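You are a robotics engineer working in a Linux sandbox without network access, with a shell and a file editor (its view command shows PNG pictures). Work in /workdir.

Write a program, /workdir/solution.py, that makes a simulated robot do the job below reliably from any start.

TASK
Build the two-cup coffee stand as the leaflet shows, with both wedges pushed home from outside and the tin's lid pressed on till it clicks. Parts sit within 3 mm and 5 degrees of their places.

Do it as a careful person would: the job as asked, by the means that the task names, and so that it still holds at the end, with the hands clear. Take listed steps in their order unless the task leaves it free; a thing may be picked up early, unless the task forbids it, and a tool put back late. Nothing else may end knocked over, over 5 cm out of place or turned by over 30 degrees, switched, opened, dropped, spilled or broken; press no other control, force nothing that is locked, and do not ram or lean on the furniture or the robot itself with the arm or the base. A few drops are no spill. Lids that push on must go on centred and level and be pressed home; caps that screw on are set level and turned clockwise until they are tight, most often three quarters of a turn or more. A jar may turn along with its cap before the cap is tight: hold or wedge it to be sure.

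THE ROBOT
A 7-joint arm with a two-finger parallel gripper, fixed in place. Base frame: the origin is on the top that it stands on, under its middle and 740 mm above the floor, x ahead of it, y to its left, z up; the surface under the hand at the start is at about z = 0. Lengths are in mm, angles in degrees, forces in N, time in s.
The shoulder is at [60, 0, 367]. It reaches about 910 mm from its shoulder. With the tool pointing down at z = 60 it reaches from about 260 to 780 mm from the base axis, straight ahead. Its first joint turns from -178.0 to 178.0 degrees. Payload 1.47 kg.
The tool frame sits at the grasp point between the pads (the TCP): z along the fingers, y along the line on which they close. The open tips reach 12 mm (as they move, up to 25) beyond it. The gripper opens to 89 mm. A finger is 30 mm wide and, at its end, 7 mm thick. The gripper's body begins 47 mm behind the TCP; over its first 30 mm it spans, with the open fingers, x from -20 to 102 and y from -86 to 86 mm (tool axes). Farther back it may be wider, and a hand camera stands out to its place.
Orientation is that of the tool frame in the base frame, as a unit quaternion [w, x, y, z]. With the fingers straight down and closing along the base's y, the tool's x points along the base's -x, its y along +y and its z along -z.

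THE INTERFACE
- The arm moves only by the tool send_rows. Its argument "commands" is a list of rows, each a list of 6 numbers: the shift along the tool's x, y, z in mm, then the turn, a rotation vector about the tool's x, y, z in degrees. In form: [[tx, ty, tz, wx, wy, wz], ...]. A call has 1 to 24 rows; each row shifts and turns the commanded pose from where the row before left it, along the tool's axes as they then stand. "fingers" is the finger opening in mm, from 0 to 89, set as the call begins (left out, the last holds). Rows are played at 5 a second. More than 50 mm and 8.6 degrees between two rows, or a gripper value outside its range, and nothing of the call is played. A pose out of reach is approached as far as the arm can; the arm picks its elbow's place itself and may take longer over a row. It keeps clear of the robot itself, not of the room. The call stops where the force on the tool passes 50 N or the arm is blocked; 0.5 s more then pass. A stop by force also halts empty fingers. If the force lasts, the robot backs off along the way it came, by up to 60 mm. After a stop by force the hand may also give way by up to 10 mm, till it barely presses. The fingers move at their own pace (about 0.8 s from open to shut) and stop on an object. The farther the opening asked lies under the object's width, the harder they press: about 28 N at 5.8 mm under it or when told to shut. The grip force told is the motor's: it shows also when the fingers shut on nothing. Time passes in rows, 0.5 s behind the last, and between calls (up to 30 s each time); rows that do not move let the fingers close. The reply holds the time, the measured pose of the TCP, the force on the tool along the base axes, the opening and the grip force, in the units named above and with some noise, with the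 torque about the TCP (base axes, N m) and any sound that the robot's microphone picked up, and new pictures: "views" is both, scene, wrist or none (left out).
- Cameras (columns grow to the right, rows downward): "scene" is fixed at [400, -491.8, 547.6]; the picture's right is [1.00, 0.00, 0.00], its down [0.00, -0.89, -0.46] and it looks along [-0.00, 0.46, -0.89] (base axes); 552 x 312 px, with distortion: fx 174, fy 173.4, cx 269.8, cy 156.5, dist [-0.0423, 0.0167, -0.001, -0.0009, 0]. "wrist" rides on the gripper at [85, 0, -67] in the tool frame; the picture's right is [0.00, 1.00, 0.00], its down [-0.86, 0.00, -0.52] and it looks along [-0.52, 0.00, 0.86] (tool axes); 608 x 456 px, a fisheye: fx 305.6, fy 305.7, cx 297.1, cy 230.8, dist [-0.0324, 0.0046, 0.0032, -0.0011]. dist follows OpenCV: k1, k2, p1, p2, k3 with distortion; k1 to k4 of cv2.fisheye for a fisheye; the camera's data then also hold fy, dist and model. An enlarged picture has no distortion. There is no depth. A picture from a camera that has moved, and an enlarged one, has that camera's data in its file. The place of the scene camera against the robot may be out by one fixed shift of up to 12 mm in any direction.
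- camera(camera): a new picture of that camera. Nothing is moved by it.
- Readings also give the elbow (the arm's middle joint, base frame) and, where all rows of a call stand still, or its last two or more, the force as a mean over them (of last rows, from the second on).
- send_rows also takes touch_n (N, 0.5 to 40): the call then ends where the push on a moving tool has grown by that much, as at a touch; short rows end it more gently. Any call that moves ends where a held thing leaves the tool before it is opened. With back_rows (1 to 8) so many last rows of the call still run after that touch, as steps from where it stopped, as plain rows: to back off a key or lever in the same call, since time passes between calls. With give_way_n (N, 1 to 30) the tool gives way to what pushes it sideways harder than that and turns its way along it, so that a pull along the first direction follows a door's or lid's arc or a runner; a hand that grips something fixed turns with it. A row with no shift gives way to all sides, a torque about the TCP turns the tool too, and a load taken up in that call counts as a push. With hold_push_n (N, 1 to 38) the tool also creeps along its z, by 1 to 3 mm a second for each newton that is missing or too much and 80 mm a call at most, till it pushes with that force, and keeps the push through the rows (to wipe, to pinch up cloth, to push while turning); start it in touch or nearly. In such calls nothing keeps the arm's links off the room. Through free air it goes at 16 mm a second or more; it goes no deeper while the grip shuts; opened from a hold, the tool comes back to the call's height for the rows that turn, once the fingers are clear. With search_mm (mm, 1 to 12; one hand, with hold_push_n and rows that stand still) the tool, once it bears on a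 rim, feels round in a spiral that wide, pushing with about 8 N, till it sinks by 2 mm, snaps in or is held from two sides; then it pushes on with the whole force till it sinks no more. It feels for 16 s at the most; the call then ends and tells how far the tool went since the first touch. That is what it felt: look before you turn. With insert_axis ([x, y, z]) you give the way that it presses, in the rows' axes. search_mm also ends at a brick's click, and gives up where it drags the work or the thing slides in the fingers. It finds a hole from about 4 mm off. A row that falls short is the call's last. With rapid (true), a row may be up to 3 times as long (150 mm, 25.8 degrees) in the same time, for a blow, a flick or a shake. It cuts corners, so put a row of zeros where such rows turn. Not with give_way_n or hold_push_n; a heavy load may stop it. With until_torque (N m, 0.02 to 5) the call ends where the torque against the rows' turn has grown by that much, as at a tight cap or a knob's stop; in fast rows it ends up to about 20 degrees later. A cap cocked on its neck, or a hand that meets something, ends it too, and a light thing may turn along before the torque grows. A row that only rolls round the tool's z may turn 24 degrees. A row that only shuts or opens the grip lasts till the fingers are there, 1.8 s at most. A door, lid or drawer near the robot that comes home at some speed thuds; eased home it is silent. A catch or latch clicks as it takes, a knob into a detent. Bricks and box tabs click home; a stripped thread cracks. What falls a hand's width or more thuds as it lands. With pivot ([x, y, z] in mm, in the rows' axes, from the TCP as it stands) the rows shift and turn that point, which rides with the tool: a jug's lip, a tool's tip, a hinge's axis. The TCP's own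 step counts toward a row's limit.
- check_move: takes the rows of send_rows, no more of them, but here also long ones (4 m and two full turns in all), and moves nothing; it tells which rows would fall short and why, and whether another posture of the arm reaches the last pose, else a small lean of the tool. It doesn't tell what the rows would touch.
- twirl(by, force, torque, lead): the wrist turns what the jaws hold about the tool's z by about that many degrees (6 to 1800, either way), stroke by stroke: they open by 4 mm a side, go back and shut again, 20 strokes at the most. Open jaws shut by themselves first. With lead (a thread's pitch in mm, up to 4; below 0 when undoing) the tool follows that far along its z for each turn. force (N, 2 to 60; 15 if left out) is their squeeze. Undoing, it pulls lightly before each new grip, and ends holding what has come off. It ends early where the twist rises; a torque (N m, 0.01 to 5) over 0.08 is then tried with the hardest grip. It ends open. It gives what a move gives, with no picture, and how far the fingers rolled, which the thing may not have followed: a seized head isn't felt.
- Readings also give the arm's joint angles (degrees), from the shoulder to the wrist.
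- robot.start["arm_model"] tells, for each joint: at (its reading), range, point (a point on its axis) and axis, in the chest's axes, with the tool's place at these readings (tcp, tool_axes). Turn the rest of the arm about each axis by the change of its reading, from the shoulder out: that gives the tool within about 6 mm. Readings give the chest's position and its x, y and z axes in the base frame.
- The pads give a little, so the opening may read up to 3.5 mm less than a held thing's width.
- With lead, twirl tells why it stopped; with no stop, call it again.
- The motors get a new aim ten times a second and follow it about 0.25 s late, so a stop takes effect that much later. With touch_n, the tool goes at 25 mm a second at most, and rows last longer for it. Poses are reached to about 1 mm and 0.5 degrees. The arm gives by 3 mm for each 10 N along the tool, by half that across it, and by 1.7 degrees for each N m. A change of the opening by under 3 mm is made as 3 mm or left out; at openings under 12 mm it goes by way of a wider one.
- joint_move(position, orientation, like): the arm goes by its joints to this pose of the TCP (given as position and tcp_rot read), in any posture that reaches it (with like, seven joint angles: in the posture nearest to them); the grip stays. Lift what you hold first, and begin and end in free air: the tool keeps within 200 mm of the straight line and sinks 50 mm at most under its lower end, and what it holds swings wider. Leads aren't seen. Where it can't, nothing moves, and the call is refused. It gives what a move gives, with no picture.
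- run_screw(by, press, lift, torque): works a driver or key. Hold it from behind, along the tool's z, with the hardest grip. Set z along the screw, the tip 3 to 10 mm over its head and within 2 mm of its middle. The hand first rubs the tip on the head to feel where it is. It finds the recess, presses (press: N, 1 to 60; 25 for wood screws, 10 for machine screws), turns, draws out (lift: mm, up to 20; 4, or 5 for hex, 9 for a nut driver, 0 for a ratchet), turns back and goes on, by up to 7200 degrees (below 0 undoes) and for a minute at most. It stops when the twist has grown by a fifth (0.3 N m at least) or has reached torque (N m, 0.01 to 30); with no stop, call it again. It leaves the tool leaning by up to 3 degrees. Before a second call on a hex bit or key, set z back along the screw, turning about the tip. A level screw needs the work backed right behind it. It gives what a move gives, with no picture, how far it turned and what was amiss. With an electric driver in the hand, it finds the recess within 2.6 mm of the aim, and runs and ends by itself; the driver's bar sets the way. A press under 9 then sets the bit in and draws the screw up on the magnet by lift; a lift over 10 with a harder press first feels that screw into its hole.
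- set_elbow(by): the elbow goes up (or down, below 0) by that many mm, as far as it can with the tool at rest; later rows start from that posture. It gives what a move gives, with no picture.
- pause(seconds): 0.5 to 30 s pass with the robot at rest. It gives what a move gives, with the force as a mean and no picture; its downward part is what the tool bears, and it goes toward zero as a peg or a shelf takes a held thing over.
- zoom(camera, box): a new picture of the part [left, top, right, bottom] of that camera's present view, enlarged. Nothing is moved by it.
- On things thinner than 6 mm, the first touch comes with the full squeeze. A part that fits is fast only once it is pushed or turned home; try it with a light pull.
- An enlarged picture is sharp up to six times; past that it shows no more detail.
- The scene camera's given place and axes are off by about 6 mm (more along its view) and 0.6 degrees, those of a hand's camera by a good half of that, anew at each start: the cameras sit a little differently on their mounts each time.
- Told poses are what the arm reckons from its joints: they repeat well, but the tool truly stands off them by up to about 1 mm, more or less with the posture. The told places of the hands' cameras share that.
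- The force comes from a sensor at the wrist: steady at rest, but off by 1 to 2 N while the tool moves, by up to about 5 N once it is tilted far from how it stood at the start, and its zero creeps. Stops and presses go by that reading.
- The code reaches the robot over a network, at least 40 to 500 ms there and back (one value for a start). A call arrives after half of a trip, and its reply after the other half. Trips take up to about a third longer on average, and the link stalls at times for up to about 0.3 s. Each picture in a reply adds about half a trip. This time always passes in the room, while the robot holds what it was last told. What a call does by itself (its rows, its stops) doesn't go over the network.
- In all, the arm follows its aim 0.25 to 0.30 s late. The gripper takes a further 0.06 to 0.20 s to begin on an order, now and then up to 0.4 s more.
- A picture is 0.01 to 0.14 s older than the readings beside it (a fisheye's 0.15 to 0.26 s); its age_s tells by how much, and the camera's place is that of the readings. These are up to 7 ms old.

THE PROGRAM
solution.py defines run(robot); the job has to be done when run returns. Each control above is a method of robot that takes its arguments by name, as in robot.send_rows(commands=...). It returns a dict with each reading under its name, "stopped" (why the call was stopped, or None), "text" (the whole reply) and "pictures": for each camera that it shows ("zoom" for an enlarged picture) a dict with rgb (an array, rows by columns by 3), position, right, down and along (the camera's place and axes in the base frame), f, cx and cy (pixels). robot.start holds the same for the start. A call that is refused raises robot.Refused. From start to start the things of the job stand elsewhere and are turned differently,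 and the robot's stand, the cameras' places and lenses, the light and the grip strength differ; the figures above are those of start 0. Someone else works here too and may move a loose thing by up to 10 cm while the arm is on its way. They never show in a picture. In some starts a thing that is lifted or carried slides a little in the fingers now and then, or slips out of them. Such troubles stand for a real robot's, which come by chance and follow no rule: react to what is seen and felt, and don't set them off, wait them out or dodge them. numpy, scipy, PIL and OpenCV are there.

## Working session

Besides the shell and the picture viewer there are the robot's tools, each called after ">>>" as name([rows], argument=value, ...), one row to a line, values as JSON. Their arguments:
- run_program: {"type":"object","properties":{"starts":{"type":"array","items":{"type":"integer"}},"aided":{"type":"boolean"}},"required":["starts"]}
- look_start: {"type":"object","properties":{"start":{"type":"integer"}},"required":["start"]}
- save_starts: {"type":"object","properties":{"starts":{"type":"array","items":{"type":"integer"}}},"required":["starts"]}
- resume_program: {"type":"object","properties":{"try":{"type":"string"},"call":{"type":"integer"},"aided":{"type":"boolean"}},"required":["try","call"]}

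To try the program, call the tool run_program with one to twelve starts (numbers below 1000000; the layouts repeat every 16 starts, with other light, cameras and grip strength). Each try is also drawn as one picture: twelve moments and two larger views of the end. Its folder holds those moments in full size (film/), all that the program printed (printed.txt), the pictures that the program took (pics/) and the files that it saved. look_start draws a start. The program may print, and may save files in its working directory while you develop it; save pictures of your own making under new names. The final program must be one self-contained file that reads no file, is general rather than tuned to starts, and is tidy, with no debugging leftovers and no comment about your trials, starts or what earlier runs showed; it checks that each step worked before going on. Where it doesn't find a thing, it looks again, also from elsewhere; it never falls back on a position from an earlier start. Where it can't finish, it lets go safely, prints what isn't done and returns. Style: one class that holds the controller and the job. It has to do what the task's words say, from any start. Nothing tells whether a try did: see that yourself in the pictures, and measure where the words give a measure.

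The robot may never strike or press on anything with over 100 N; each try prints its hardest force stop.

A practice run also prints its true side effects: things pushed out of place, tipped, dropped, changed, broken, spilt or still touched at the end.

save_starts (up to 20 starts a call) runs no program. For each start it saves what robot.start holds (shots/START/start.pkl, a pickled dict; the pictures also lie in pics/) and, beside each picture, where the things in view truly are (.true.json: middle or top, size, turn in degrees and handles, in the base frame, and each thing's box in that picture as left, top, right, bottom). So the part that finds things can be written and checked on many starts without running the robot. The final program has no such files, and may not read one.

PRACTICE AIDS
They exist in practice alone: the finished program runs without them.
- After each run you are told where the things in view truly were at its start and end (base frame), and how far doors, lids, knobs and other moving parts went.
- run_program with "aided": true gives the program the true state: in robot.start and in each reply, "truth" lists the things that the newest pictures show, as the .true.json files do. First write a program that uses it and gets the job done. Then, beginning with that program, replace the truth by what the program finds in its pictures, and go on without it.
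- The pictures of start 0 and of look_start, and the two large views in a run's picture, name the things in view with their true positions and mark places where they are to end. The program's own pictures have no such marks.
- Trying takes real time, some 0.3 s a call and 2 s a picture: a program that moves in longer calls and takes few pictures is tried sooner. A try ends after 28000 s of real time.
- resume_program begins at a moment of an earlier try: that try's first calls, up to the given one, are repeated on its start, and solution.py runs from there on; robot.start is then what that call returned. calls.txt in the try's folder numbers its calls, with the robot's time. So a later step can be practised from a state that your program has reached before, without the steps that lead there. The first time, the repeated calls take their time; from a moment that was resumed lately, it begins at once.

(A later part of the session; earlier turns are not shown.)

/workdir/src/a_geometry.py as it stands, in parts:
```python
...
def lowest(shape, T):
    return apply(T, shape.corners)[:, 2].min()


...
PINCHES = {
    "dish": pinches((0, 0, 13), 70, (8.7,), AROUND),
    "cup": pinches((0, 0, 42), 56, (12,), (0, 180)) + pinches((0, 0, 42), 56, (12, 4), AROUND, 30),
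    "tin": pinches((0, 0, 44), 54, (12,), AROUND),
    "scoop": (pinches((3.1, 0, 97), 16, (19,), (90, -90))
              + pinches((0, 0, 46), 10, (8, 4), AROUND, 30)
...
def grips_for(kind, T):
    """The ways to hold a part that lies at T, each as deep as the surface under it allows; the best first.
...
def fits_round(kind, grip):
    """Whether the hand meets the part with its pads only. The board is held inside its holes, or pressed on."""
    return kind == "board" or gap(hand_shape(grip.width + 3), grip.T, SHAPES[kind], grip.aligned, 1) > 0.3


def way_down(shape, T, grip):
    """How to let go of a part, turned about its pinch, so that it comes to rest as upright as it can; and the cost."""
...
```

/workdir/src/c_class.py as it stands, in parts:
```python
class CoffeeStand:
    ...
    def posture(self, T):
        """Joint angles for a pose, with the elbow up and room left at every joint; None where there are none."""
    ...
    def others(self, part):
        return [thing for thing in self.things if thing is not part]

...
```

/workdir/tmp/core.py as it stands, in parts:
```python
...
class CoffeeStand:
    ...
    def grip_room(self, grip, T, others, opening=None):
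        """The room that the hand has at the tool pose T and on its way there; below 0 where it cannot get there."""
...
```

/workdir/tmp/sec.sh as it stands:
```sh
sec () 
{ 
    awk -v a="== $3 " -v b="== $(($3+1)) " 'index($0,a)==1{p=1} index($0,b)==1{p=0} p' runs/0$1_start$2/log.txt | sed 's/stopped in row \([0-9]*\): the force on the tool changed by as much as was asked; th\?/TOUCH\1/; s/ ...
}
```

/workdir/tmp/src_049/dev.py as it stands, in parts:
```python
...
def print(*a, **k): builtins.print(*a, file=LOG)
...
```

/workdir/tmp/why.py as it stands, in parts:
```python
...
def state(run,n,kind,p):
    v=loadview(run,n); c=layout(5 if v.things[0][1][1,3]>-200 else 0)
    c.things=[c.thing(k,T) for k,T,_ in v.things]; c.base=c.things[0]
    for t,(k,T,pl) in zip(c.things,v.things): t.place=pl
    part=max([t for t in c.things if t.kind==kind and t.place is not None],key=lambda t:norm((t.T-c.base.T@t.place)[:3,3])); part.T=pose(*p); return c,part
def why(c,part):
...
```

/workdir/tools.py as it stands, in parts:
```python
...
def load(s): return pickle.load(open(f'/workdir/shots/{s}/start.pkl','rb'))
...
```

View /workdir/tmp/a.png

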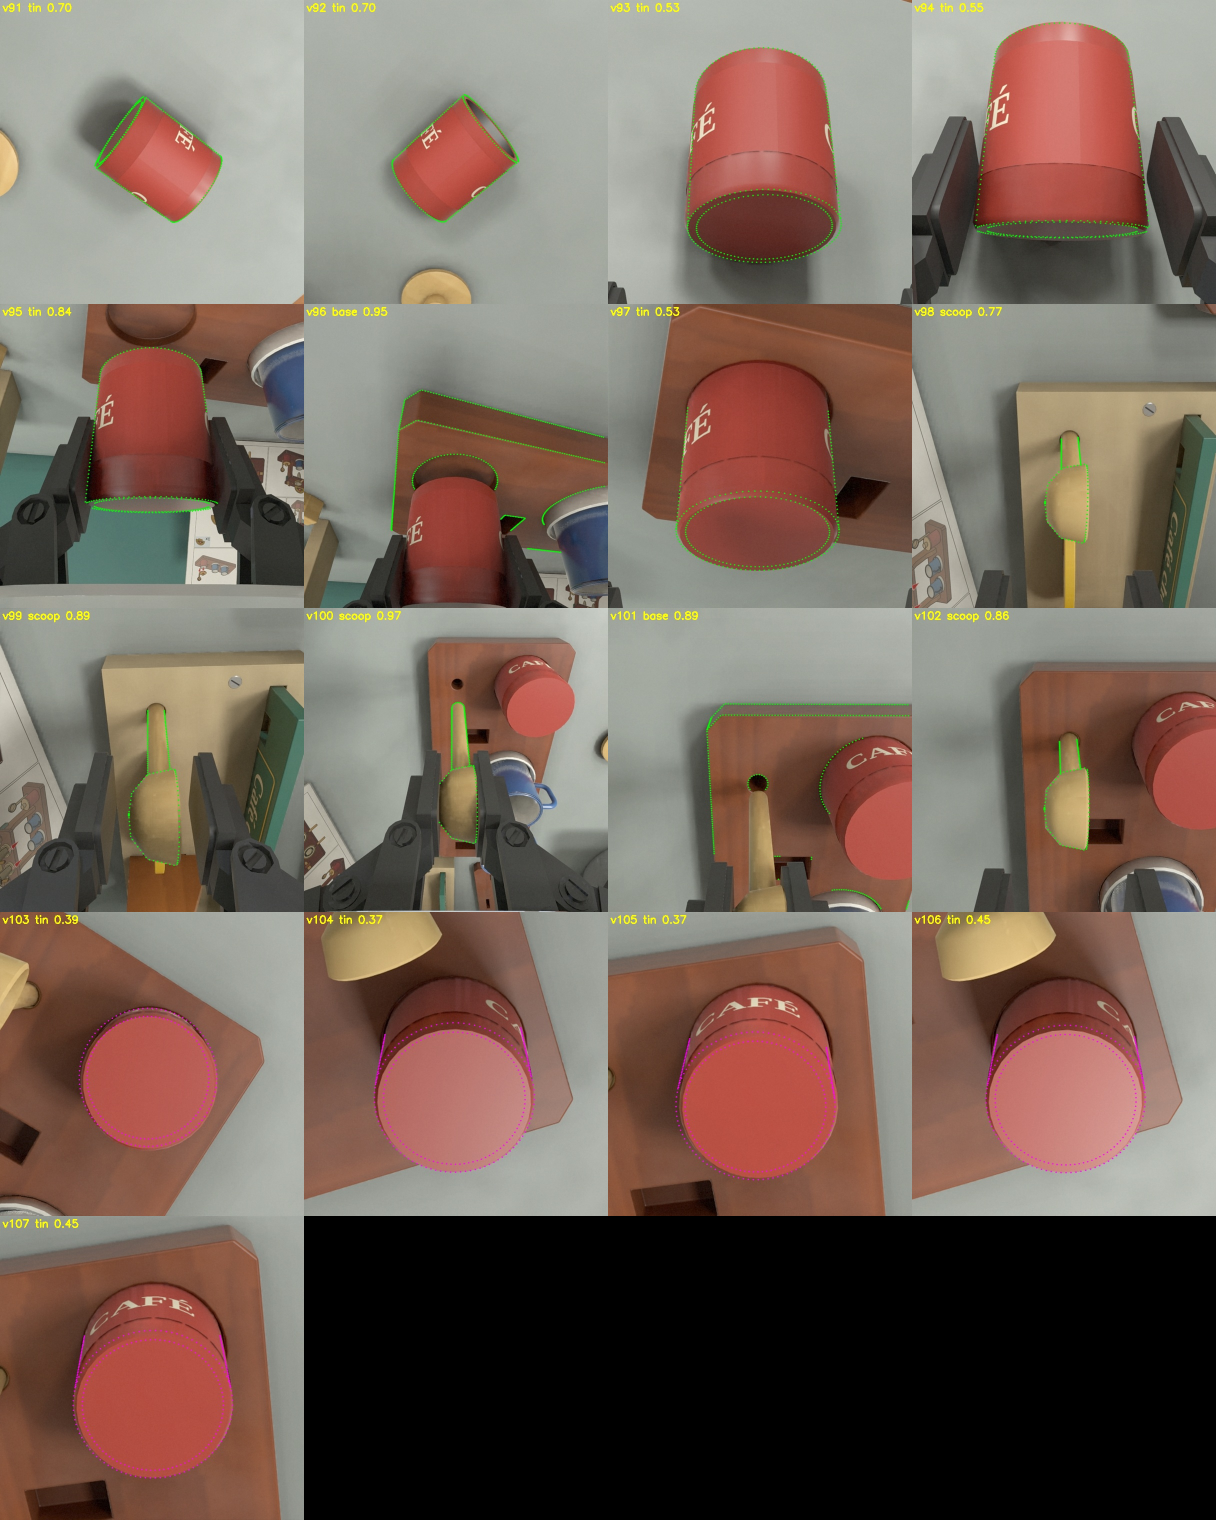

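```bash
cd /workdir && source tmp/sec.sh; sec 50 27 12 90 190; grep -n "wedge" runs/050_start27/log.txt | head -20 | cut -c1-200
```

```text
== 12 wedge: call 700 t 1229.7 cpu 319
 grip wedge #0 lean 0 yaw 84 spin 0 room 18.7
 v162 wedge MISS 0.18 at [ 319.8 -496.7 -0. -95.4 0. -0. ] d [ 6.6 -0.4 -0. -0. 0. 0.4] TRUE[ -5.8 -17.1 -5.9] y174 t90/0
FIND AGAIN wedge [ 320.88 -490.24 0. -95.82 0. 0. ] near [ 319.84 -500.39 11.9 ]
 make_out v[163, 164] wedge at [ 320. -500. 12.] 1 -> 0.23 [ 319.7 -499. 0.2 -95.3 -0. 0.2] TRUE[ -5.7 -14.8 -6.1] y174 t90/0 cpu 0
 make_out v[166, 167] wedge at [ 316. -522. 6.] 308 -> 0.93 [ 298.9 -531.9 7.2 79.3 3.6 90.1] TRUE[ 0.5 0.1 -0.5] y0 t90/90 cpu 6
FOUND [ 298.92 -531.89 7.17 79.29 3.57 90.05]
 grip wedge #168 lean 22 yaw -9 spin None room 21.5
 v168 wedge ok 0.97 at [ 298.8 -531.6 7.2 79.7 3.6 90.1] d [ 0.2 0. -0.2 -0. 0.4 -0. ] TRUE[ 0.7 -0.2 -0.5] y-1 t90/90
 v169 wedge ok 0.98 at [ 298.5 -531.5 7.2 79.6 3.6 90.1] d [ 0.1 0. -0.3 0. -0.1 0. ] TRUE[ 0.9 -0.3 -0.5] y-1 t90/90
 spot [ 324.34 -540.04 6.91 49.59 3.57 90.05] 0.1
 v170 held wedge 0.82 0.82 at [ 303.6 -515.2 85. 49.3 3.5 90.1] d [ 0.2 0.1 -0.2 0. 0.1 0. ] TRUE[ 0.7 -0.8 -0.3] y0 t90/90
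 #744 t1298.5 {'touch_n': 3} p[341.6, -562.7, 35.2] F[-0.4, 0.7, 1.3] w16.5/26.8 TOUCH4 
FIND AGAIN wedge [ 324.97 -539.51 6.91 49.59 3.57 90.05] near [ 340.63 -539.47 6.27]
 make_out v[172, 173] wedge at [ 605. -155. 6.] 308 -> 0.46 [ 594. -129.6 15.8 129.6 -89.8 -31.7] TRUE[-223.6 -360.6 -14. ] y89 t0/90 cpu 15
 make_out v[174, 175] wedge at [ 601. -110. 6.] 308 -> 0.45 [ 568.3 -144.5 29. 99.9 -43.1 175.7] TRUE[-194.6 -372.9 -15.3] y119 t0/137 cpu 15
 make_out v[177, 178] wedge at [ 341. -539. 6.] 308 -> 0.87 [ 325.8 -541.3 9. 50.9 -6.5 90.4] TRUE[ 0.6 -0. -1.1] y0 t90/90 cpu 16
FOUND [ 325.78 -541.34 8.99 50.89 -6.5 90.36]
 grip wedge #168 lean 22 yaw -42 spin None room 14.6
 v179 wedge ok 0.98 at [ 325.2 -540.7 9. 52.2 -6.5 90.4] d [ 0.1 -0. -0.8 0.1 1.3 -0. ] TRUE[ 1.2 -1. -1.1] y-1 t90/90
 v180 wedge ok 0.85 at [ 324.8 -540.2 9. 52.2 -6.5 90.4] d [ 0.2 -0. -0.7 0. 0.1 -0. ] TRUE[ 1.6 -1.5 -1.1] y-1 t90/90
 spot [ 324.38 -540.73 8.69 52.24 -6.5 90.36] 0.1
 v181 held wedge 0.77 0.77 at [ 294.1 -528. 86.9 52.2 -6.4 90.3] d [ 0.1 0.3 -0.1 0. 0. 0.1] TRUE[ 1.3 -0.7 -0. ] y-1 t90/90
 #798 t1425.9 {'touch_n': 3} p[339.8, -566.8, 32.8] F[0.0, 0.4, 0.5] w16.1/27.2 TOUCH7 
FIND AGAIN wedge [ 324.29 -540.88 8.69 52.24 -6.5 90.36] near [ 339.91 -540.14 9.77]
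 make_out v[183, 184] wedge at [ 604. -155. 6.] 308 -> 0.43 [ 595.7 -140.2 15.7 4.8 -89.5 93.6] TRUE[-225.5 -350. -13.9] y-147 t0/90 cpu 15
 make_out v[185, 186] wedge at [ 601. -109. 6.] 308 -> 0.50 [ 569.1 -127.3 42.5 94.4 85.8 178.5] TRUE[-198.2 -363.6 -19.4] y124 t0/94 cpu 15
 make_out v[188, 189] wedge at [ 340. -540. 6.] 308 -> 0.89 [ 324.8 -541.9 8.6 51. -5.6 90.5] TRUE[ 0.6 0.5 -0.5] y0 t90/90 cpu 16
FOUND [ 324.78 -541.87 8.59 51.03 -5.59 90.5 ]
 grip wedge #93 lean -30 yaw 138 spin None room 23.7
 v190 wedge ok 0.98 at [ 324.9 -542. 8.6 51.1 -5.6 90.5] d [-0. 0. 0.2 0. 0. -0. ] TRUE[ 0.5 0.6 -0.5] y0 t90/90
 v191 wedge ok 0.95 at [ 324.9 -541.7 8.6 50.9 -5.6 90.5] d [ 0.3 -0. -0.2 -0. -0.1 0. ] TRUE[ 0.4 0.3 -0.5] y0 t90/90
 spot [ 324.36 -540.39 8.51 50.93 -5.59 90.5 ] 0.1
 v192 held wedge 0.99 0.99 at [ 286.6 -519.7 81. 50.9 -5.6 90.7] d [ 0.1 0.3 -0.1 -0. -0. -0. ] TRUE[-0.3 0.3 0.2] y0 t90/91
 #852 t1553.3 {'touch_n': 3} p[335.8, -563.8, 32.5] F[0.3, 0.5, 0.5] w16.1/26.9 TOUCH7 
FIND AGAIN wedge [ 323.89 -540.81 8.51 50.93 -5.59 90.5 ] near [ 339.53 -540.42 9.4 ]
 make_out v[194, 195] wedge at [ 602. -154. 6.] 308 -> 0.41 [ 596.6 -145.6 15.8 9.2 -89.6 -92.3] TRUE[-223.2 -368.3 -14. ] y-151 t0/90 cpu 15
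 make_out v[197, 198] wedge at [ 340. -540. 6.] 308 -> 0.89 [ 323.7 -540.9 8.4 50.6 -6.4 90.2] TRUE[ 0.6 0.6 -0.5] y0 t90/90 cpu 16
FOUND [ 323.74 -540.92 8.37 50.55 -6.38 90.21]
 grip wedge #162 lean 12 yaw -41 spin None room 2.6
 v199 wedge ok 0.97 at [ 323.8 -540.3 8.4 51.9 -6.4 90.2] d [ 0.5 -0.1 -0.3 0.1 1.3 -0. ] TRUE[ 0.5 -0.3 -0.5] y-1 t90/90
 v200 wedge ok 0.93 at [ 323.4 -540.3 8.4 52.4 -6.4 90.2] d [-0.3 0. -0.3 0.1 0.5 -0. ] TRUE[ 1. -0.4 -0.5] y-1 t90/90
 spot [ 184.38 -600.78 8.6 52.43 -6.38 90.21] 0.1
 v201 held wedge 0.80 0.80 at [ 164.6 -596.2 90.4 52.5 -6.2 90.3] d [ 0.3 0.2 -0.3 0.1 -0. 0.1] TRUE[ 0.8 -0.6 -0.5] y-1 t91/90
 #900 t1655.2 {'touch_n': 3} p[203.2, -629.6, 31.2] F[-0.2, 0.8, 1.3] w16.1/27.0 TOUCH7 
FIND AGAIN wedge [ 184.19 -601.32 8.6 52.43 -6.38 90.21] near [ 199.81 -600.54 9.69]
 make_out v[203, 204] wedge at [ 204. -599. 6.] 308 -> 0.99 [ 185.2 -601. 6.8 50.8 3.5 90.4] TRUE[ 0.2 -0.3 -0.1] y0 t90/90 cpu 6
FOUND [ 185.18 -601.04 6.76 50.83 3.47 90.37]
 grip wedge #81 lean -12 yaw 142 spin None room 25.0
 v205 wedge ok 0.98 at [ 185.2 -601.3 6.8 50.9 3.5 90.4] d [-0.2 -0. 0.2 -0. 0. -0. ] TRUE[ 0.2 -0.1 -0.1] y0 t90/90
 v206 wedge ok 0.97 at [ 185.3 -601.2 6.8 50.8 3.5 90.4] d [ 0.1 0. 0. 0. -0.1 0. ] TRUE[ 0.1 -0.1 -0.1] y0 t90/90
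 spot [ 184.35 -600.36 6.93 50.79 3.47 90.37] 0.0
 v207 held wedge 0.81 0.87 at [ 173.2 -584.9 88.9 50.7 3.5 87.4] d [-1. -1. 0. -0. 0.1 -3.1] TRUE[ 1.1 -0.4 1.1] y-1 t90/87
 #934 t1712.1 {'touch_n': 3} p[205.9, -627.3, 30.3] F[0.5, 0.2, 0.5] w16.1/27.5 TOUCH7 
FIND AGAIN wedge [ 184.14 -601.13 6.93 50.79 3.47 90.37] near [ 199.79 -600.77 6.24]
 make_out v[209, 210] wedge at [ 203. -600. 6.] 308 -> 0.99 [ 184.5 -601.3 6.9 51. 3.3 90.4] TRUE[ 0.8 -0.1 -0.3] y0 t90/90 cpu 6
FOUND [ 184.51 -601.32 6.94 51.03 3.33 90.35]
 grip wedge #81 lean -12 yaw 142 spin None room 25.0
 v211 wedge ok 0.98 at [ 184.7 -601.7 6.9 51. 3.3 90.4] d [-0.2 -0. 0.4 0. -0. 0. ] TRUE[ 0.6 0.3 -0.3] y0 t90/90
 v212 wedge ok 0.97 at [ 184.6 -601.5 6.9 50.9 3.3 90.4] d [ 0. 0. -0.2 0. -0.1 0. ] TRUE[ 0.8 0.2 -0.3] y0 t90/90
 spot [ 184.35 -600.39 6.94 50.88 3.33 90.35] 0.0
 v213 held wedge 0.80 0.80 at [ 173.5 -585.4 90.3 50.8 3.3 90.4] d [ 0.2 -0. -0. -0. 0.1 -0. ] TRUE[0.9 0. 0.4] y-1 t90/90
 #968 t1767.4 {'touch_n': 3} p[204.1, -625.5, 30.8] F[0.1, 0.3, 0.9] w16.1/26.7 TOUCH7 
FIND AGAIN wedge [ 184.01 -600.58 6.94 50.88 3.33 90.35] near [ 199.67 -600.19 6.28]
 make_out v[215, 216] wedge at [ 202. -598. 6.] 308 -> 0.99 [ 183.9 -600.1 6.9 50.3 3.4 90.4] TRUE[ 0.4 -0.1 -0.2] y0 t90/90 cpu 6
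FOUND [ 183.92 -600.1 6.88 50.35 3.43 90.42]
 grip wedge #81 lean -12 yaw 141 spin None room 25.0
 v217 wedge ok 0.99 at [ 184. -600.5 6.9 50.3 3.4 90.4] d [-0.2 -0. 0.3 0. -0. 0. ] TRUE[ 0.3 0.3 -0.2] y0 t90/90
 v218 wedge ok 0.93 at [ 183.5 -600.3 6.9 50.1 3.4 90.4] d [-0.2 -0. -0.5 0. -0.2 0. ] TRUE[ 0.9 0.1 -0.2] y0 t90/90
 spot [ 184.34 -600.18 6.95 50.13 3.43 90.42] 0.0
 v219 held wedge 0.81 0.88 at [ 174.5 -585.6 90.2 50. 3.4 87.2] d [ 0.8 -2.3 -0.1 -0. 0.1 -3.1] TRUE[-0.2 0.4 -1.1] y-1 t90/87
 #1002 t1822.4 {'touch_n': 3} p[205.0, -626.3, 30.5] F[0.2, 0.6, 0.8] w16.1/27.0 TOUCH6 
FIND AGAIN wedge [ 184.32 -600.52 6.95 50.13 3.43 90.42] near [ 199.97 -600.33 6.25]
 make_out v[221, 222] wedge at [ 201. -598. 6.] 308 -> 0.99 [ 183.7 -600.1 6.7 50.2 3.4 90.4] TRUE[ 0.6 -0.1 -0.1] y0 t90/90 cpu 7
FOUND [ 183.7 -600.07 6.73 50.19 3.37 90.38]
 grip wedge #81 lean -12 yaw 141 spin None room 25.0
 v223 wedge ok 0.99 at [ 183.5 -600.5 6.7 50.1 3.4 90.4] d [-0.5 -0. 0.1 0. -0.1 0. ] TRUE[ 0.9 0.4 -0.1] y0 t90/90
 v224 wedge ok 0.90 at [ 183.7 -600.2 6.7 50.2 3.4 90.4] d [ 0.4 0. -0. -0. 0.1 -0. ] TRUE[ 0.6 0. -0.1] y0 t90/90
 spot [ 184.34 -600.2 6.93 50.18 3.37 90.38] 0.0
 v225 held wedge 0.49 0.73 at [ 175.1 -585.8 91.7 50. 3.4 90.2] d [ 1.5 -1.2 0.1 -0.1 0.2 -0.1] TRUE[-0.7 0.6 -1.1] y-2 t90/90
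 #1036 t1878.6 {'touch_n': 3} p[203.1, -625.5, 30.7] F[0.2, 0.9, 1.2] w16.1/26.6 TOUCH6 
FIND AGAIN wedge [ 184.36 -600.76 6.93 50.18 3.37 90.38] near [ 200.02 -600.57 6.26]
 make_out v[227, 228] wedge at [ 202. -598. 6.] 308 -> 0.98 [ 183.6 -599.7 7.1 48.3 3.4 90.3] TRUE[ 0.8 0. -0.4] y0 t90/90 cpu 8
FOUND [ 183.59 -599.71 7.09 48.34 3.37 90.3 ]
 grip wedge #81 lean -12 yaw 139 spin None room 24.1
 v229 wedge ok 0.97 at [ 183.8 -599.9 7.1 48.4 3.4 90.3] d [-0. -0. 0.3 -0. 0. -0. ] TRUE[ 0.5 0.2 -0.4] y0 t90/90
 v230 wedge ok 0.91 at [ 183.6 -599.9 7.1 48.4 3.4 90.3] d [-0.1 -0. -0.2 -0. 0.1 -0. ] TRUE[ 0.7 0.2 -0.4] y0 t90/90
 spot [ 184.34 -599.72 6.92 48.42 3.37 90.3 ] 0.0
 v231 held wedge 0.81 0.86 at [ 173.5 -583.6 88.7 48.3 3.4 87.2] d [-0.8 -1. 0. -0. 0.1 -3.2] TRUE[ 0.8 -1.1 0.3] y0 t90/87
 #1070 t1936.0 {'touch_n': 3} p[204.8, -627.6, 30.1] F[0.1, 0.4, 0.6] w16.1/27.1 TOUCH7 
13: v28 wedge ok 0.91 at [ 204.  -215.3   -0.    88.3    0.     0. ] d [ 0.1  1.4 -0.   0.   0.   2.1] TRUE[ 0.7 -0.9  0.1] y0 t0/0
14: v29 wedge ok 0.93 at [ 137.7 -175.8    0.   -65.7    0.     0. ] d [-0.2 -2.   0.   0.   0.  -6. ] TRUE[1.1 0.1 0.1] y0 t0/0
33:  thing wedge [ 204.3 -205.1   11.9   88.3]
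34:  thing wedge [ 141.9 -185.1   11.9  -65.7]
35:DROPS {'cup': (0.0, 17.874391336119395), 'tin': (0.0, 22.081241269097006), 'rail': (0.20988390468471727, 26.03567206091047), 'wedge': (0.3319619498531561, 5.97499190014699), 'crest': (0.39743678290
70: grip wedge #0 lean 0 yaw -92 spin None room 15.4
71: v48 wedge ok 0.97 at [ 204.8 -215.2   -0.    88.3    0.     0. ] d [ 0.1 -0.7 -0.   0.   0.  -0.1] TRUE[-0.1 -1.   0.1] y0 t0/0
72: v49 wedge ok 0.91 at [ 204.5 -215.1   -0.    88.3    0.     0. ] d [0.1 0.3 0.  0.  0.  0. ] TRUE[ 0.2 -1.1  0.1] y0 t0/0
74: v50 held wedge 0.79 0.80 at [ 259.5 -511.3   84.3   88.3    2.9    0.1] d [-1.   0.9 -0.1  0.   0.   2.9] TRUE[0.1 0.5 1.3] y1 t0/3
76: grip wedge #12 lean 22 yaw 114 spin None room 10.8
77: v51 wedge ok 0.92 at [ 138.6 -176.4   -0.   -65.7   -0.     0. ] d [ 1.   0.5 -0.  -0.  -0.  -0. ] TRUE[0.2 0.7 0.1] y0 t0/0
78: v52 wedge ok 0.97 at [ 139.  -176.2    0.   -65.8    0.    -0. ] d [-0.   0.5  0.  -0.   0.  -0.1] TRUE[-0.1  0.5  0.1] y0 t0/0
80: v53 held wedge 0.88 0.88 at [ 318.1 -521.2   78.6  -96.     0.1    0.1] d [ 0.   0.1 -0.1  0.  -0.   0. ] TRUE[0.9 0.4 0.5] y0 t0/0
276:== 12 wedge: call 700 t 1229.7 cpu 319
277: grip wedge #0 lean 0 yaw 84 spin 0 room 18.7
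278: v162 wedge MISS 0.18 at [ 319.8 -496.7   -0.   -95.4    0.    -0. ] d [ 6.6 -0.4 -0.  -0.   0.   0.4] TRUE[ -5.8 -17.1  -5.9] y174 t90/0
279:FIND AGAIN wedge [ 320.88 -490.24    0.    -95.82    0.      0.  ] near [ 319.84 -500.39   11.9 ]
280: make_out v[163, 164] wedge at [ 320. -500.   12.] 1 -> 0.23 [ 319.7 -499.     0.2  -95.3   -0.     0.2]  TRUE[ -5.7 -14.8  -6.1] y174 t90/0 cpu 0
281: make_out v[166, 167] wedge at [ 316. -522.    6.] 308 -> 0.93 [ 298.9 -531.9    7.2   79.3    3.6   90.1]  TRUE[ 0.5  0.1 -0.5] y0 t90/90 cpu 6
283: grip wedge #168 lean 22 yaw -9 spin None room 21.5
```

```bash
cd /workdir && python - <<'E'
import pickle,glob
last=None
for f in sorted(glob.glob('runs/050_start27/v*.pkl'))[45:165]:
    d=pickle.load(open(f,'rb'))
    w=[(tuple(round(x) for x in t['centre']),t['yaw'],t['tilt']) for t in d['truth'] or [] if 'wedge' in t['name']]
    if w and w!=last: print(f[-8:],w); last=w
E
source tmp/sec.sh; sec 50 27 2 30 200;  sec 50 27 3 30 200; sec 50 27 4 30 200
```

```text
v046.pkl [((143, -185, 12), -66.0, 0), ((205, -206, 12), 88.0, 0)]
v050.pkl [((143, -185, 12), -66.0, 0), ((260, -500, 97), 89.0, 0)]
v051.pkl [((143, -185, 12), -66.0, 0), ((260, -500, 12), 89.0, 0)]
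v053.pkl [((318, -531, 91), -96.0, 0), ((260, -500, 12), 89.0, 0)]
v054.pkl [((320, -500, 12), -96.0, 0), ((260, -500, 12), 89.0, 0)]
v057.pkl [((371, -503, 12), -141.0, 0), ((313, -524, 6), 79.0, 90)]
== 2 clear: call 162 t 244.7 cpu 56
 grip wedge #0 lean 0 yaw -92 spin None room 15.4
 v48 wedge ok 0.97 at [ 204.8 -215.2 -0. 88.3 0. 0. ] d [ 0.1 -0.7 -0. 0. 0. -0.1] TRUE[-0.1 -1. 0.1] y0 t0/0
 v49 wedge ok 0.91 at [ 204.5 -215.1 -0. 88.3 0. 0. ] d [0.1 0.3 0. 0. 0. 0. ] TRUE[ 0.2 -1.1 0.1] y0 t0/0
 spot [ 259.7 -510.2 0. 88.3 0. 0. ] 0.3
 v50 held wedge 0.79 0.80 at [ 259.5 -511.3 84.3 88.3 2.9 0.1] d [-1. 0.9 -0.1 0. 0. 2.9] TRUE[0.1 0.5 1.3] y1 t0/3
 #181 t276.7 {'touch_n': 3} p[259.0, -518.4, 28.5] F[-0.3, 0.5, 1.0] w14.1/26.6 TOUCH7 
 grip wedge #12 lean 22 yaw 114 spin None room 10.8
 v51 wedge ok 0.92 at [ 138.6 -176.4 -0. -65.7 -0. 0. ] d [ 1. 0.5 -0. -0. -0. -0. ] TRUE[0.2 0.7 0.1] y0 t0/0
 v52 wedge ok 0.97 at [ 139. -176.2 0. -65.8 0. -0. ] d [-0. 0.5 0. -0. 0. -0.1] TRUE[-0.1 0.5 0.1] y0 t0/0
 spot [ 321.03 -489.85 0. -95.82 0. 0. ] 0.8
 v53 held wedge 0.88 0.88 at [ 318.1 -521.2 78.6 -96. 0.1 0.1] d [ 0. 0.1 -0.1 0. -0. 0. ] TRUE[0.9 0.4 0.5] y0 t0/0
 #205 t317.6 {'touch_n': 3} p[321.7, -483.0, 30.7] F[0.1, 0.4, 0.7] w14.1/26.5 TOUCH7 
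== 3 cup: call 211 t 325.9 cpu 59
 v54 dish ok 0.97 at [ 297. -170. 24.7 90. -0.2 0.1] d [ 1.2 0.8 -0. 0. 0. 0. ] TRUE[-0. 0. -0.2] y t0/0
 grip cup #0 lean 0 yaw 22 spin 0 room 20.8
 v55 cup ok 0.76 at [ 177.8 -505.8 0. 22.5 -0. 0. ] d [ 0.1 0. 0. -0. -0. 0.8] TRUE[-0.1 -0.2 -0. ] y0 t0/0
 v56 cup ok 0.72 at [ 177.8 -505.6 0. 22.8 -0. 0. ] d [ 0.2 0.2 0. -0. -0. 0.3] TRUE[-0.2 -0.4 -0. ] y0 t0/0
TEST DROP cup 0.0 [ 177.63 -505.68 72.7 22.79 -0. 0. ]
TROUBLE 229 354.3 the cup slipped out of the fingers
 v57 base ok 0.95 at [ 315. -249.9 27.8 -0.2 0. 0. ] d [ 0.1 0.8 0. 0. -0. -0.1]
FIND AGAIN cup [ 177.82 -505.55 0. 22.79 -0. 0. ] near [ 178.09 -505.28 95.1 ]
 make_out v[58, 59] cup at [ 168. -510. 29.] 1 -> 0.00 [ 177.8 -505.6 0. 22.8 -0. 0. ] TRUE[ 4.8 -95.4 -0. ] y-43 t0/0 cpu 0
 make_out v[61, 62] cup at [ 364. -440. 22.] 1152 -> 0.63 [ 352.6 -476.5 28.3 -7.3 -33.1 -90.3] TRUE[18.3 -2.4 1.5] y-86 t91/90 cpu 44
 make_out v[64, 65] cup at [ 361. -441. 22.] 1152 -> 0.60 [ 360.3 -418.9 28.1 -7.5 -33.4 89.6] TRUE[18.3 -2.5 1.5] y-85 t91/90 cpu 45
 make_out v[66, 67] cup at [ 178. -505. 22.] 1152 -> 0.16 [ 154.3 -535.7 53. 46.2 -78.3 56.6] TRUE[ 13.5 -39.8 -17. ] y-66 t0/84 cpu 44
FOUND [ 352.64 -476.45 28.32 -7.33 -33.07 -90.28]
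 grip cup #576 lean 22 yaw -93 spin None room 1.2
 v68 cup ok 0.82 at [ 352.2 -475.4 28.3 -7.9 -33.1 -90.3] d [-0.5 -0.3 1. -0.3 0.4 0. ] TRUE[18.4 -3.6 1.5] y-85 t91/90
 v69 cup ok 0.47 at [ 352.2 -475.5 28.3 -8. -33.1 -90.3] d [ 0. 0. -0.2 -0.1 0.1 0. ] TRUE[21.3 -7.4 -0.5] y-89 t90/90
 spot [ 151.22 -485.01 6.19 -113.19 4.75 -12.13] 0.5
 v70 held cup 0.30 0.62 at [ 81.4 -519.8 39.7 -113. 3.8 -12.9] d [-5.6 1.5 -0. -0. -0. 1.3] TRUE[ 4.3 -16.6 -4.6] y-112 t12/13
 #273 t517.0 {'touch_n': 3} p[147.5, -498.1, 57.5] F[0.2, 0.3, 0.9] w55.7/26.5 TOUCH6 
FIND AGAIN cup [ 151.1 -485.3 6.19 -113.19 4.75 -12.13] near [ 159.88 -480.28 35.31]
 make_out v[72, 73] cup at [ 140. -479. 22.] 1152 -> 0.74 [ 148.4 -491.9 -0.1 149.7 -0. -0.3] TRUE[0.6 0.3 0.1] y-1 t0/0 cpu 28
FOUND [ 148.44 -491.91 -0.13 149.75 -0.05 -0.27]
 grip cup #0 lean 0 yaw 150 spin 0 room 25.0
 v74 cup ok 0.74 at [ 148.7 -491.7 -0.1 148.7 -0. -0.3] d [-0.2 -0.3 -0. -0. 0. -1.1] TRUE[0.4 0.3 0.1] y0 t0/0
 v75 cup ok 0.75 at [ 148.2 -491.8 -0.1 148.8 -0. -0.3] d [ 0.4 0.3 0. 0. -0. 0.2] TRUE[1. 0.3 0.1] y0 t0/0
 v76 held cup 0.71 0.80 at [ 297.5 -170.4 84.5 0. -1.3 -0.1] d [ 0.1 -0.1 -0. -0. 0.1 1.4] TRUE[-0.4 0.4 0.7] y0 t0/1
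 v77 dish ok 0.48 at [ 298.1 -171.5 24.7 90. -0.2 0.1] d [-0.3 -0.4 0. -0. -0. -0. ] TRUE[-1.1 2.5 -0.2] y t0/0
 #308 t598.4 {'touch_n': 4} p[297.5, -170.9, 81.0] F[-0.3, 0.9, 0.8] w56.1/27.1 TOUCH10 
 before press [-0.22 0.05 2.19 0.11 -0.22 -0.18]
== 4 cup: call 317 t 609.6 cpu 229
 v79 dish ok 0.95 at [ 296.3 -259.5 24.7 -0. 0.2 0.2] d [-0.4 1.6 -0. -0. 0. 0. ] TRUE[ 0.7 0.5 -0.2] y t0/0
 grip cup #0 lean 0 yaw -20 spin 0 room 19.5
 v80 cup ok 0.74 at [ 182.3 -609.1 0. -19.9 -0. -0. ] d [ 0.1 0.4 0. 0. -0. -0.3] TRUE[ 0.6 0.6 -0. ] y0 t0/0
 v81 cup ok 0.78 at [ 182.5 -609.3 0. -20.4 -0. -0. ] d [ 0.3 -0.1 0. -0. -0. -0.5] TRUE[ 0.3 0.7 -0. ] y0 t0/0
 v82 held cup 0.70 0.79 at [ 297.3 -260.1 84.1 -0.3 -1.3 -0.1] d [ 0.1 0. 0. -0. -0. 1.4] TRUE[-0.2 0.1 0.2] y0 t0/1
 v83 dish ok 0.49 at [ 296.6 -260.8 24.7 -0. 0.2 0.2] d [-0.2 0.4 -0. -0. 0. 0. ] TRUE[ 0.4 1.8 -0.2] y t0/0
 #342 t647.6 {'touch_n': 4} p[296.9, -261.6, 81.1] F[-0.3, 0.8, 1.0] w56.1/26.4 TOUCH10 
 before press [-0.42 0.53 2.25 -0.17 -0.13 0.24]
 #344 t650.0 {'touch_n': 4} p[297.1, -261.2, 81.1] F[0.1, 0.4, 0.3] w56.1/26.7 TOUCH4 
 after press [ 0.18 -0.38 0.75 -0.16 -0.13 0.12]
 v84 cup ok 0.88 at [ 295.1 -261.3 28.6 -0.4 0.2 -0.2] d [-1.6 -0.5 0.8 -0.2 0.2 -0.3] TRUE[ 1.2 0.1 -0.7] y0 t0/0
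 SEATED cup [-1.6 -0.5 0.8 -0.2 0.2 -0.3] nominal [-1.73 -0.55 1.01] []
```

```bash
cd /workdir && cat off2.py | head -30; cat > tmp/wl.py <<'E'
import sys; sys.path.insert(0,'/workdir'); sys.path.insert(0,'/workdir/tmp')
from why import *
for p in ([184.5,-601.3,6.9,51,3.3,90.4],[298.9,-531.9,7.2,79.3,3.6,90.1]):
    c,part=state('runs/050_start27',211,'wedge',p)
    print('low',lowest(part.shape,part.T)); why(c,part)
    for g in grips_for('wedge',part.T):
        pin=PINCHES['wedge'][g.number]
        w=way_down(part.shape,part.T,g)
        if w[1]<80:
            T=part.T@g.T
            print(g.number,pin.frame[:3,3],pin.width,pin.depth,g.lean,'cost',round(g.cost),'way',round(w[1]),'fits',fits_round('wedge',g),'room',round(c.grip_room(g,T,c.others(part)),1), 'post',c.posture(T) is not None)
E
python tmp/wl.py
```

```text
from offline import *
def loadview(run, n, err=np.zeros(6)):
    d = tools.pk(f'{run}/v{n:03d}.pkl'); rgb = np.ascontiguousarray(cv2.imdecode(d['rgb'], 1)[..., ::-1])
    v = Record(**d); v.rgb = rgb; v.lens = dict(d['lens'], rgb=rgb); v.log = np.log(rgb.astype(np.float32) + 25)
    v.saved_camera = v.camera; v.camera = v.told @ twist(err); return v
def overlay(c, part, T, view, col=(0,255,0), im=None):
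    if im is None: im = np.ascontiguousarray(tools.gam(view.rgb))
    P = outline(part.shape, T, view, c.blockers(part, view))[0]
    for uv in project(view.lens, view.camera, apply(T, P)):
        cv2.circle(im, tuple(int(x * 16) for x in uv), 11, col, -1, cv2.LINE_AA, 4)
    return im
low -0.04292459245704805
[-8.  0. 25.] 16 OK 18
[-8.  0. 25.] 16 collar 4
[-8.  0. 25.] 16 reach 4
[-8.  0. 25.] 16 self 24
[-8.  0. 25.] 16 way 2
84 [-8.  0. 25.] 16 10.5 12 cost 48 way 13 fits False room 25 post True
90 [-8.  0. 25.] 16 10.5 22 cost 52 way 11 fits False room -1 post True
159 [-8.  0. 25.] 16 10.5 -12 cost 52 way 57 fits False room 25 post True
96 [-8.  0. 25.] 16 10.5 30 cost 54 way 9 fits False room -1 post False
165 [-8.  0. 25.] 16 10.5 -22 cost 56 way 31 fits False room -1 post True
123 [-8.  0. 25.] 16 6 12 cost 56 way 13 fits False room 25 post True
102 [-8.  0. 25.] 16 10.5 38 cost 57 way 9 fits False room -1 post False
171 [-8.  0. 25.] 16 10.5 -30 cost 58 way 12 fits False room -1 post False
129 [-8.  0. 25.] 16 6 22 cost 60 way 11 fits False room -1 post True
108 [-8.  0. 25.] 16 10.5 46 cost 60 way 8 fits True room -1 post False
198 [-8.  0. 25.] 16 6 -12 cost 60 way 57 fits False room 25 post True
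177 [-8.  0. 25.] 16 10.5 -38 cost 61 way 10 fits False room -1 post False
135 [-8.  0. 25.] 16 6 30 cost 62 way 9 fits False room -1 post False
204 [-8.  0. 25.] 16 6 -22 cost 64 way 31 fits False room -1 post True
183 [-8.  0. 25.] 16 10.5 -46 cost 64 way 8 fits True room -1 post False
141 [-8.  0. 25.] 16 6 38 cost 65 way 9 fits False room -1 post False
189 [-8.  0. 25.] 16 10.5 -54 cost 66 way 7 fits True room -1 post False
210 [-8.  0. 25.] 16 6 -30 cost 66 way 12 fits False room -1 post False
147 [-8.  0. 25.] 16 6 46 cost 68 way 8 fits True room -1 post False
216 [-8.  0. 25.] 16 6 -38 cost 69 way 10 fits False room -1 post False
192 [-8.  0. 25.] 16 10.5 -62 cost 69 way 6 fits True room -1 post False
222 [-8.  0. 25.] 16 6 -46 cost 72 way 8 fits True room -1 post False
228 [-8.  0. 25.] 16 6 -54 cost 74 way 7 fits True room -1 post False
231 [-8.  0. 25.] 16 6 -62 cost 77 way 6 fits True room -1 post False
low 0.2661452292802835
[-8.  0. 25.] 16 OK 14
[-8.  0. 25.] 16 self 24
[-8.  0. 25.] 16 sock 12
[-8.  0. 25.] 16 way 2
84 [-8.  0. 25.] 16 10.5 12 cost 49 way 14 fits False room -1 post True
90 [-8.  0. 25.] 16 10.5 22 cost 52 way 11 fits False room -1 post True
159 [-8.  0. 25.] 16 10.5 -12 cost 53 way 57 fits False room -1 post True
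96 [-8.  0. 25.] 16 10.5 30 cost 55 way 10 fits False room -1 post True
165 [-8.  0. 25.] 16 10.5 -22 cost 56 way 32 fits False room -1 post True
123 [-8.  0. 25.] 16 6 12 cost 57 way 14 fits False room -1 post True
102 [-8.  0. 25.] 16 10.5 38 cost 57 way 9 fits False room -1 post False
171 [-8.  0. 25.] 16 10.5 -30 cost 59 way 12 fits False room -1 post True
129 [-8.  0. 25.] 16 6 22 cost 60 way 11 fits False room -1 post True
108 [-8.  0. 25.] 16 10.5 46 cost 60 way 8 fits True room -1 post False
198 [-8.  0. 25.] 16 6 -12 cost 61 way 57 fits False room -1 post True
177 [-8.  0. 25.] 16 10.5 -38 cost 61 way 10 fits False room -1 post False
135 [-8.  0. 25.] 16 6 30 cost 63 way 10 fits False room -1 post True
183 [-8.  0. 25.] 16 10.5 -46 cost 64 way 8 fits True room -1 post False
204 [-8.  0. 25.] 16 6 -22 cost 64 way 32 fits False room -1 post True
141 [-8.  0. 25.] 16 6 38 cost 65 way 9 fits False room -1 post False
189 [-8.  0. 25.] 16 10.5 -54 cost 67 way 7 fits True room -1 post False
210 [-8.  0. 25.] 16 6 -30 cost 67 way 12 fits False room -1 post True
147 [-8.  0. 25.] 16 6 46 cost 68 way 8 fits True room -1 post False
216 [-8.  0. 25.] 16 6 -38 cost 69 way 10 fits False room -1 post False
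192 [-8.  0. 25.] 16 10.5 -62 cost 69 way 6 fits True room -1 post False
222 [-8.  0. 25.] 16 6 -46 cost 72 way 8 fits True room -1 post False
228 [-8.  0. 25.] 16 6 -54 cost 75 way 7 fits True room -1 post False
231 [-8.  0. 25.] 16 6 -62 cost 77 way 6 fits True room -1 post False
```

```bash
cd /workdir && source tmp/sec.sh; grep -n "^==\|TEST DROP\|GAVE UP" runs/050_start40/log.txt | cut -c1-120 | head -40; sec 50 40 3 24 200; echo; sec 50 30 6 14 200
```

```text
36:== 0 dish: call 75 t 124.5 cpu 51
48:== 1 dish: call 105 t 164.8 cpu 53
60:== 2 clear: call 136 t 206.6 cpu 54
73:== 3 cup: call 185 t 287.1 cpu 57
78:TEST DROP cup 0.51 [ 225.75 -331.52  146.    -11.95   -0.01   -0.11]
101:GAVE UP cup there is no free spot for the cup
103:== 4 cup: call 250 t 426.7 cpu 92
116:== 5 tin: call 283 t 470.4 cpu 94
120:TEST DROP tin 0.0 [ 177.81 -415.44   66.4     0.55    0.      0.  ]
138:== 6 scoop: call 337 t 544.9 cpu 97
160:== 7 lid: call 396 t 625.1 cpu 100
181:== 8 upright: call 453 t 698.4 cpu 106
191:== 9 upright: call 489 t 752.6 cpu 108
202:== 10 rail: call 524 t 804.0 cpu 110
206:TEST DROP rail 0.0 [375.11  95.66 107.4    0.01   0.    -0.  ]
222:== 11 board: call 582 t 887.0 cpu 113
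227:TEST DROP board 0.0 [267.39 147.84  85.4   -9.88  -0.01  -0.11]
244:== 12 wedge: call 653 t 1000.7 cpu 132
278:== 13 wedge: call 703 t 1077.4 cpu 134
311:== 14 crest: call 752 t 1149.5 cpu 135
315:TEST DROP crest 0.45 [404.4  -65.82 254.7    0.13   0.    -0.  ]
353:GAVE UP crest the hand has no room to take the crest
354:== 15 collar: call 876 t 1399.9 cpu 234
372:== 16 collar: call 930 t 1478.4 cpu 236
390:== 17 sock: call 984 t 1554.5 cpu 238
395:TEST DROP sock 0.0 [ 460.73 -541.56  279.9    -0.15    0.      0.  ]
== 3 cup: call 185 t 287.1 cpu 57
 v46 dish ok 0.96 at [ 296.7 -169.1 25. -0. 0.2 0.3] d [-0.2 1. -0. 0. -0. -0.1] TRUE[ 0.3 0.1 -0.5] y t0/0
 grip cup #0 lean 0 yaw -11 spin 0 room 14.0
 v47 cup ok 0.76 at [ 150.7 -502.1 0. -11.3 -0. 0. ] d [-0.3 0.8 0. -0. -0. -0.3] TRUE[ 0.6 0.1 -0. ] y-1 t0/0
 v48 cup ok 0.82 at [ 150.7 -502. 0. -11.7 -0. -0. ] d [ 0. 0.1 0. -0. -0. -0.4] TRUE[ 0.5 -0.1 -0. ] y0 t0/0
TEST DROP cup 0.51 [ 225.75 -331.52 146. -11.95 -0.01 -0.11]
 #203 t313.8 {'fingers': 67.9} p[226.2, -331.5, 199.0] F[0.0, -0.1, -0.3] w68.0/0.1 {'heard': 'thud'}
TROUBLE 205 317.4 the cup slipped out of the fingers
 v49 base ok 0.94 at [ 315.2 -249.5 27.8 -0.1 0. 0. ] d [ 0.2 0.7 0. -0. -0. -0.1]
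FIND AGAIN cup [ 150.69 -501.99 0. -11.72 -0. -0. ] near [ 226.21 -331.34 168.9 ]
 make_out v[51, 52] cup at [ 213. -351. 22.] 1152 -> 0.79 [ 217.4 -361.8 58.1 -59.8 0.2 -179.4] TRUE[-0.3 -0.5 -0.2] y5 t0/179 cpu 23
FOUND [ 217.35 -361.76 58.14 -59.76 0.22 -179.43]
 grip cup #563 lean 22 yaw -180 spin None room 2.4
 v53 cup ok 0.82 at [ 216.5 -363.2 58.1 -51.8 0.2 -179.4] d [ 0.8 1.4 -0. -0. -0.1 -8. ] TRUE[ 1.8 1.7 -0.2] y-3 t0/179
 v54 cup ok 0.74 at [ 216.1 -362.7 58.1 -51.8 0.2 -179.4] d [-0.7 0.1 0. 0. 0. 0. ] TRUE[ 2.3 1.2 -0.2] y-3 t0/179
TROUBLE 226 372.5 there is no free spot for the cup
 v55 base ok 0.89 at [ 317.8 -249.5 27.8 1.2 0. 0. ] d [2.8 0.7 0. 0. 0. 1.1]
TROUBLE 230 379.3 there is no free spot for the cup
 v56 base ok 0.94 at [ 318.7 -249.8 27.8 1.2 0. 0. ] d [ 0.9 -0.3 0. 0. 0. 0. ]
TROUBLE 233 385.0 there is no free spot for the cup
 v57 base ok 0.92 at [ 318. -249.5 27.8 1.3 0. 0. ] d [ 0.2 -0. 0. 0. 0. 0.2]
TROUBLE 236 390.9 there is no free spot for the cup
 v58 base ok 0.91 at [ 318. -249.7 27.8 1.3 0. 0. ] d [ 0.3 -0.2 0. 0. 0. 0.2]
GAVE UP cup there is no free spot for the cup

== 6 scoop: call 312 t 513.6 cpu 65
 grip scoop #0 lean 0 yaw 90 spin 0 room 24.7
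 v69 scoop ok 0.87 at [444.7 -17.4 5. -2.1 0. -0. ] d [-0.2 -0.2 0. -0. 0. -2. ] TRUE[-0.2 0.6 -0.5] y2 t0/0
 v70 scoop ok 0.83 at [444.6 -17.8 5. -1.9 0. -0. ] d [-0.1 -0.4 -0. 0. 0. 0.3] TRUE[-0.1 0.9 -0.5] y2 t0/0
TEST DROP scoop 0.0 [444.83 -17.86 97.79 -1.86 -0.08 0.08]
TROUBLE 328 540.8 the scoop slipped out of the fingers
 v71 base ok 0.87 at [ 315.9 -249.9 27.8 -0.1 -0. 0. ] d [ 0.5 0.3 -0. -0. -0. -0. ]
FIND AGAIN scoop [444.61 -17.8 5. -1.86 0. -0. ] near [447.5 -17.22 172.2 ]
 make_out v[72, 73] scoop at [448. -18. 62.] 1 -> 0.07 [453. -24.7 5.1 -2.5 -0. -0.8] TRUE[-117.5 36. -56.6] y-98 t86/1 cpu 0
 make_out v[75, 76] scoop at [478. 75. 6.] 261 -> 0.47 [ 468.5 81.2 97.7 -168.7 -27.7 -151.6] TRUE[-108.7 -37.2 -48.6] y68 t86/141 cpu 21
 make_out v[77, 78] scoop at [336. 10. 6.] 261 -> 0.95 [ 350.8 68.2 5.3 -159.2 83.1 -57.6] TRUE[-0.1 0.2 0.5] y58 t86/86 cpu 6
FOUND [ 350.81 68.18 5.25 -159.21 83.08 -57.64]
TROUBLE 353 599.8 the hand has no room to take the scoop
 v79 base ok 0.87 at [ 315.8 -249.5 27.8 -0.1 -0. 0. ] d [ 0.4 0.7 -0. -0. -0. -0. ]
```

```bash
cd /workdir && source tmp/sec.sh; grep -n "^==\|TEST DROP\|GAVE UP" runs/050_start20/log.txt | cut -c1-120 | tail -5; sec 50 20 8 40 200; echo; sec 50 20 9 30 200
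```

```text
126:TEST DROP tin 0.26 [ 224.77 -374.24  127.7     0.97    0.      0.  ]
165:== 6 scoop: call 439 t 778.5 cpu 117
176:== 7 lid: call 470 t 831.6 cpu 119
189:== 8 upright: call 502 t 881.6 cpu 120
316:GAVE UP upright the upright does not go in
== 8 upright: call 502 t 881.6 cpu 120
 grip upright #0 lean 0 yaw 180 spin 0 room 24.5
 v110 upright ok 0.86 at [441. 129.8 22.5 0.2 -0. -0. ] d [ 0.3 0. -0. -0. 0. 0.3] TRUE[-1. 0.2 0. ] y0 t0/0
 v111 upright ok 0.86 at [440.7 129.9 22.5 0.4 0. 0. ] d [-0.3 0.1 -0. 0. 0. 0.2] TRUE[-0.7 0.1 0. ] y0 t0/0
 #513 t899.5 {} p[431.7, 129.7, 304.2] F[0.3, -0.5, -0.1] w0.0/20.8 stopped in row 4: the held thing left the tool; the commanded pose is now t 
TROUBLE 513 899.5 the upright slipped out of the fingers
 v112 base ok 0.85 at [ 315.7 -250.4 27.8 -0. -0. -0. ] d [-0.1 0. -0. -0. -0. 0.4]
FIND AGAIN upright [440.65 129.93 22.5 0.42 0. 0. ] near [431.76 129.64 274.2 ]
 make_out v[113, 114] upright at [441. 130. 116.] 1 -> 0.12 [433.2 124.3 22.5 0.1 -0.2 0.2] TRUE[ 7.2 71.1 0. ] y0 t0/0 cpu 1
 make_out v[116, 117] upright at [575. 126. 9.] 1002 -> 0.89 [451. 128.3 44.6 -0.6 57.2 0.8] TRUE[-0.6 0.9 2.8] y0 t57/57 cpu 58
FOUND [451. 128.26 44.59 -0.62 57.19 0.8 ]
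 grip upright #234 lean 0 yaw -1 spin 180 room 6.1
 v118 upright ok 0.76 at [450.5 129.2 44.6 -0.6 57.2 0.8] d [-0.3 1. -0.5 -0. 0. 0. ] TRUE[-0. -0.1 2.8] y0 t57/57
 v119 upright ok 0.61 at [450.6 129.4 44.6 -0.8 57.2 0.8] d [ 0.1 0.2 0.1 0.2 -0. -0.1] TRUE[-0.1 0. 2.8] y0 t57/57
 v120 held upright 0.73 0.80 at [ 336.4 -315. 90.8 179.7 -1.1 -0. ] d [-1.9 -1.2 0.1 -0. -0.1 1.1] TRUE[ 1.8 0. -1.3] y0 t0/1
 v121 base ok 0.68 at [ 316.8 -250.5 27.8 -0.4 -0. 0. ] d [ 1. -0.1 -0. 0. 0. 0. ]
 #557 t1004.1 {'touch_n': 4} p[347.1, -316.0, 94.9] F[0.1, -0.7, 0.0] w17.9/27.9 TOUCH3 
 #560 t1008.1 {'touch_n': 4} p[346.2, -315.4, 95.0] F[-0.2, -0.3, 0.0] w17.9/28.1 TOUCH4 
 #563 t1012.0 {'touch_n': 4} p[345.8, -315.5, 94.8] F[0.2, -0.6, -0.1] w17.9/27.6 TOUCH3 
 #566 t1015.9 {'touch_n': 4} p[346.1, -316.1, 94.7] F[-0.1, -0.4, -0.2] w17.9/27.2 TOUCH3 
 #569 t1019.8 {'touch_n': 4} p[347.0, -316.2, 94.8] F[0.0, -0.3, -0.1] w17.9/28.5 TOUCH3 
 #572 t1023.7 {'touch_n': 4} p[347.5, -315.8, 94.9] F[-0.1, -0.3, 0.0] w17.9/28.4 TOUCH3 
 #575 t1027.7 {'touch_n': 4} p[346.8, -315.2, 94.7] F[0.1, -0.6, -0.2] w17.9/27.8 TOUCH3 
 #578 t1031.6 {'touch_n': 4} p[346.4, -315.2, 94.6] F[0.1, -0.4, -0.3] w17.9/27.4 TOUCH3 
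 #581 t1035.5 {'touch_n': 4} p[345.3, -315.5, 94.6] F[0.3, -0.2, -0.2] w17.9/27.6 TOUCH3 
 #584 t1039.4 {'touch_n': 4} p[345.7, -316.7, 94.5] F[-0.3, -0.5, -0.3] w17.9/27.7 TOUCH3 
 #587 t1043.3 {'touch_n': 4} p[345.9, -317.0, 94.8] F[0.0, -0.2, 0.0] w17.9/27.9 TOUCH3 
 #590 t1047.3 {'touch_n': 4} p[346.8, -316.9, 94.7] F[0.0, -0.1, -0.1] w17.9/28.1 TOUCH3 
 #593 t1051.2 {'touch_n': 4} p[347.6, -316.4, 94.6] F[-0.1, -0.4, -0.3] w17.9/27.8 TOUCH3 
 #596 t1055.2 {'touch_n': 4} p[347.3, -316.4, 94.5] F[0.1, -0.4, 0.0] w17.9/27.9 TOUCH3 
 #599 t1059.0 {'touch_n': 4} p[347.8, -315.7, 94.7] F[-0.1, -0.5, -0.2] w17.9/28.3 TOUCH3 
 #602 t1062.9 {'touch_n': 4} p[347.3, -313.8, 94.6] F[-0.1, -0.2, -0.1] w17.9/28.2 TOUCH3 
 #605 t1066.8 {'touch_n': 4} p[346.1, -314.3, 94.4] F[-0.3, -0.6, -0.2] w17.9/27.5 TOUCH3 
 #608 t1070.7 {'touch_n': 4} p[345.7, -314.5, 94.3] F[-0.3, -0.3, -0.2] w17.9/27.6 TOUCH3 
TROUBLE 608 1070.7 the upright does not go in
 v122 base ok 0.89 at [ 316. -249.9 27.8 -0.3 -0. -0. ] d [-0.8 0.5 -0. -0. 0. 0.1]
 v123 held upright 0.81 0.81 at [ 338.1 -315.2 89.4 179.7 0.2 -0.2] d [-0.2 -0.1 0. 0. -0.1 -0.1] TRUE[ 1.2 -0.6 -0.9] y0 t2/0
 v124 base ok 0.69 at [ 316.9 -250.4 27.8 -0.4 -0. 0. ] d [ 0.2 0.1 -0. 0. -0. 0. ]
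 #628 t1103.8 {'touch_n': 4} p[346.6, -315.0, 94.6] F[0.1, -0.3, 0.0] w17.9/28.2 TOUCH3 
 #631 t1107.7 {'touch_n': 4} p[346.6, -315.4, 94.6] F[0.0, -0.4, 0.3] w17.9/27.7 TOUCH3 
```

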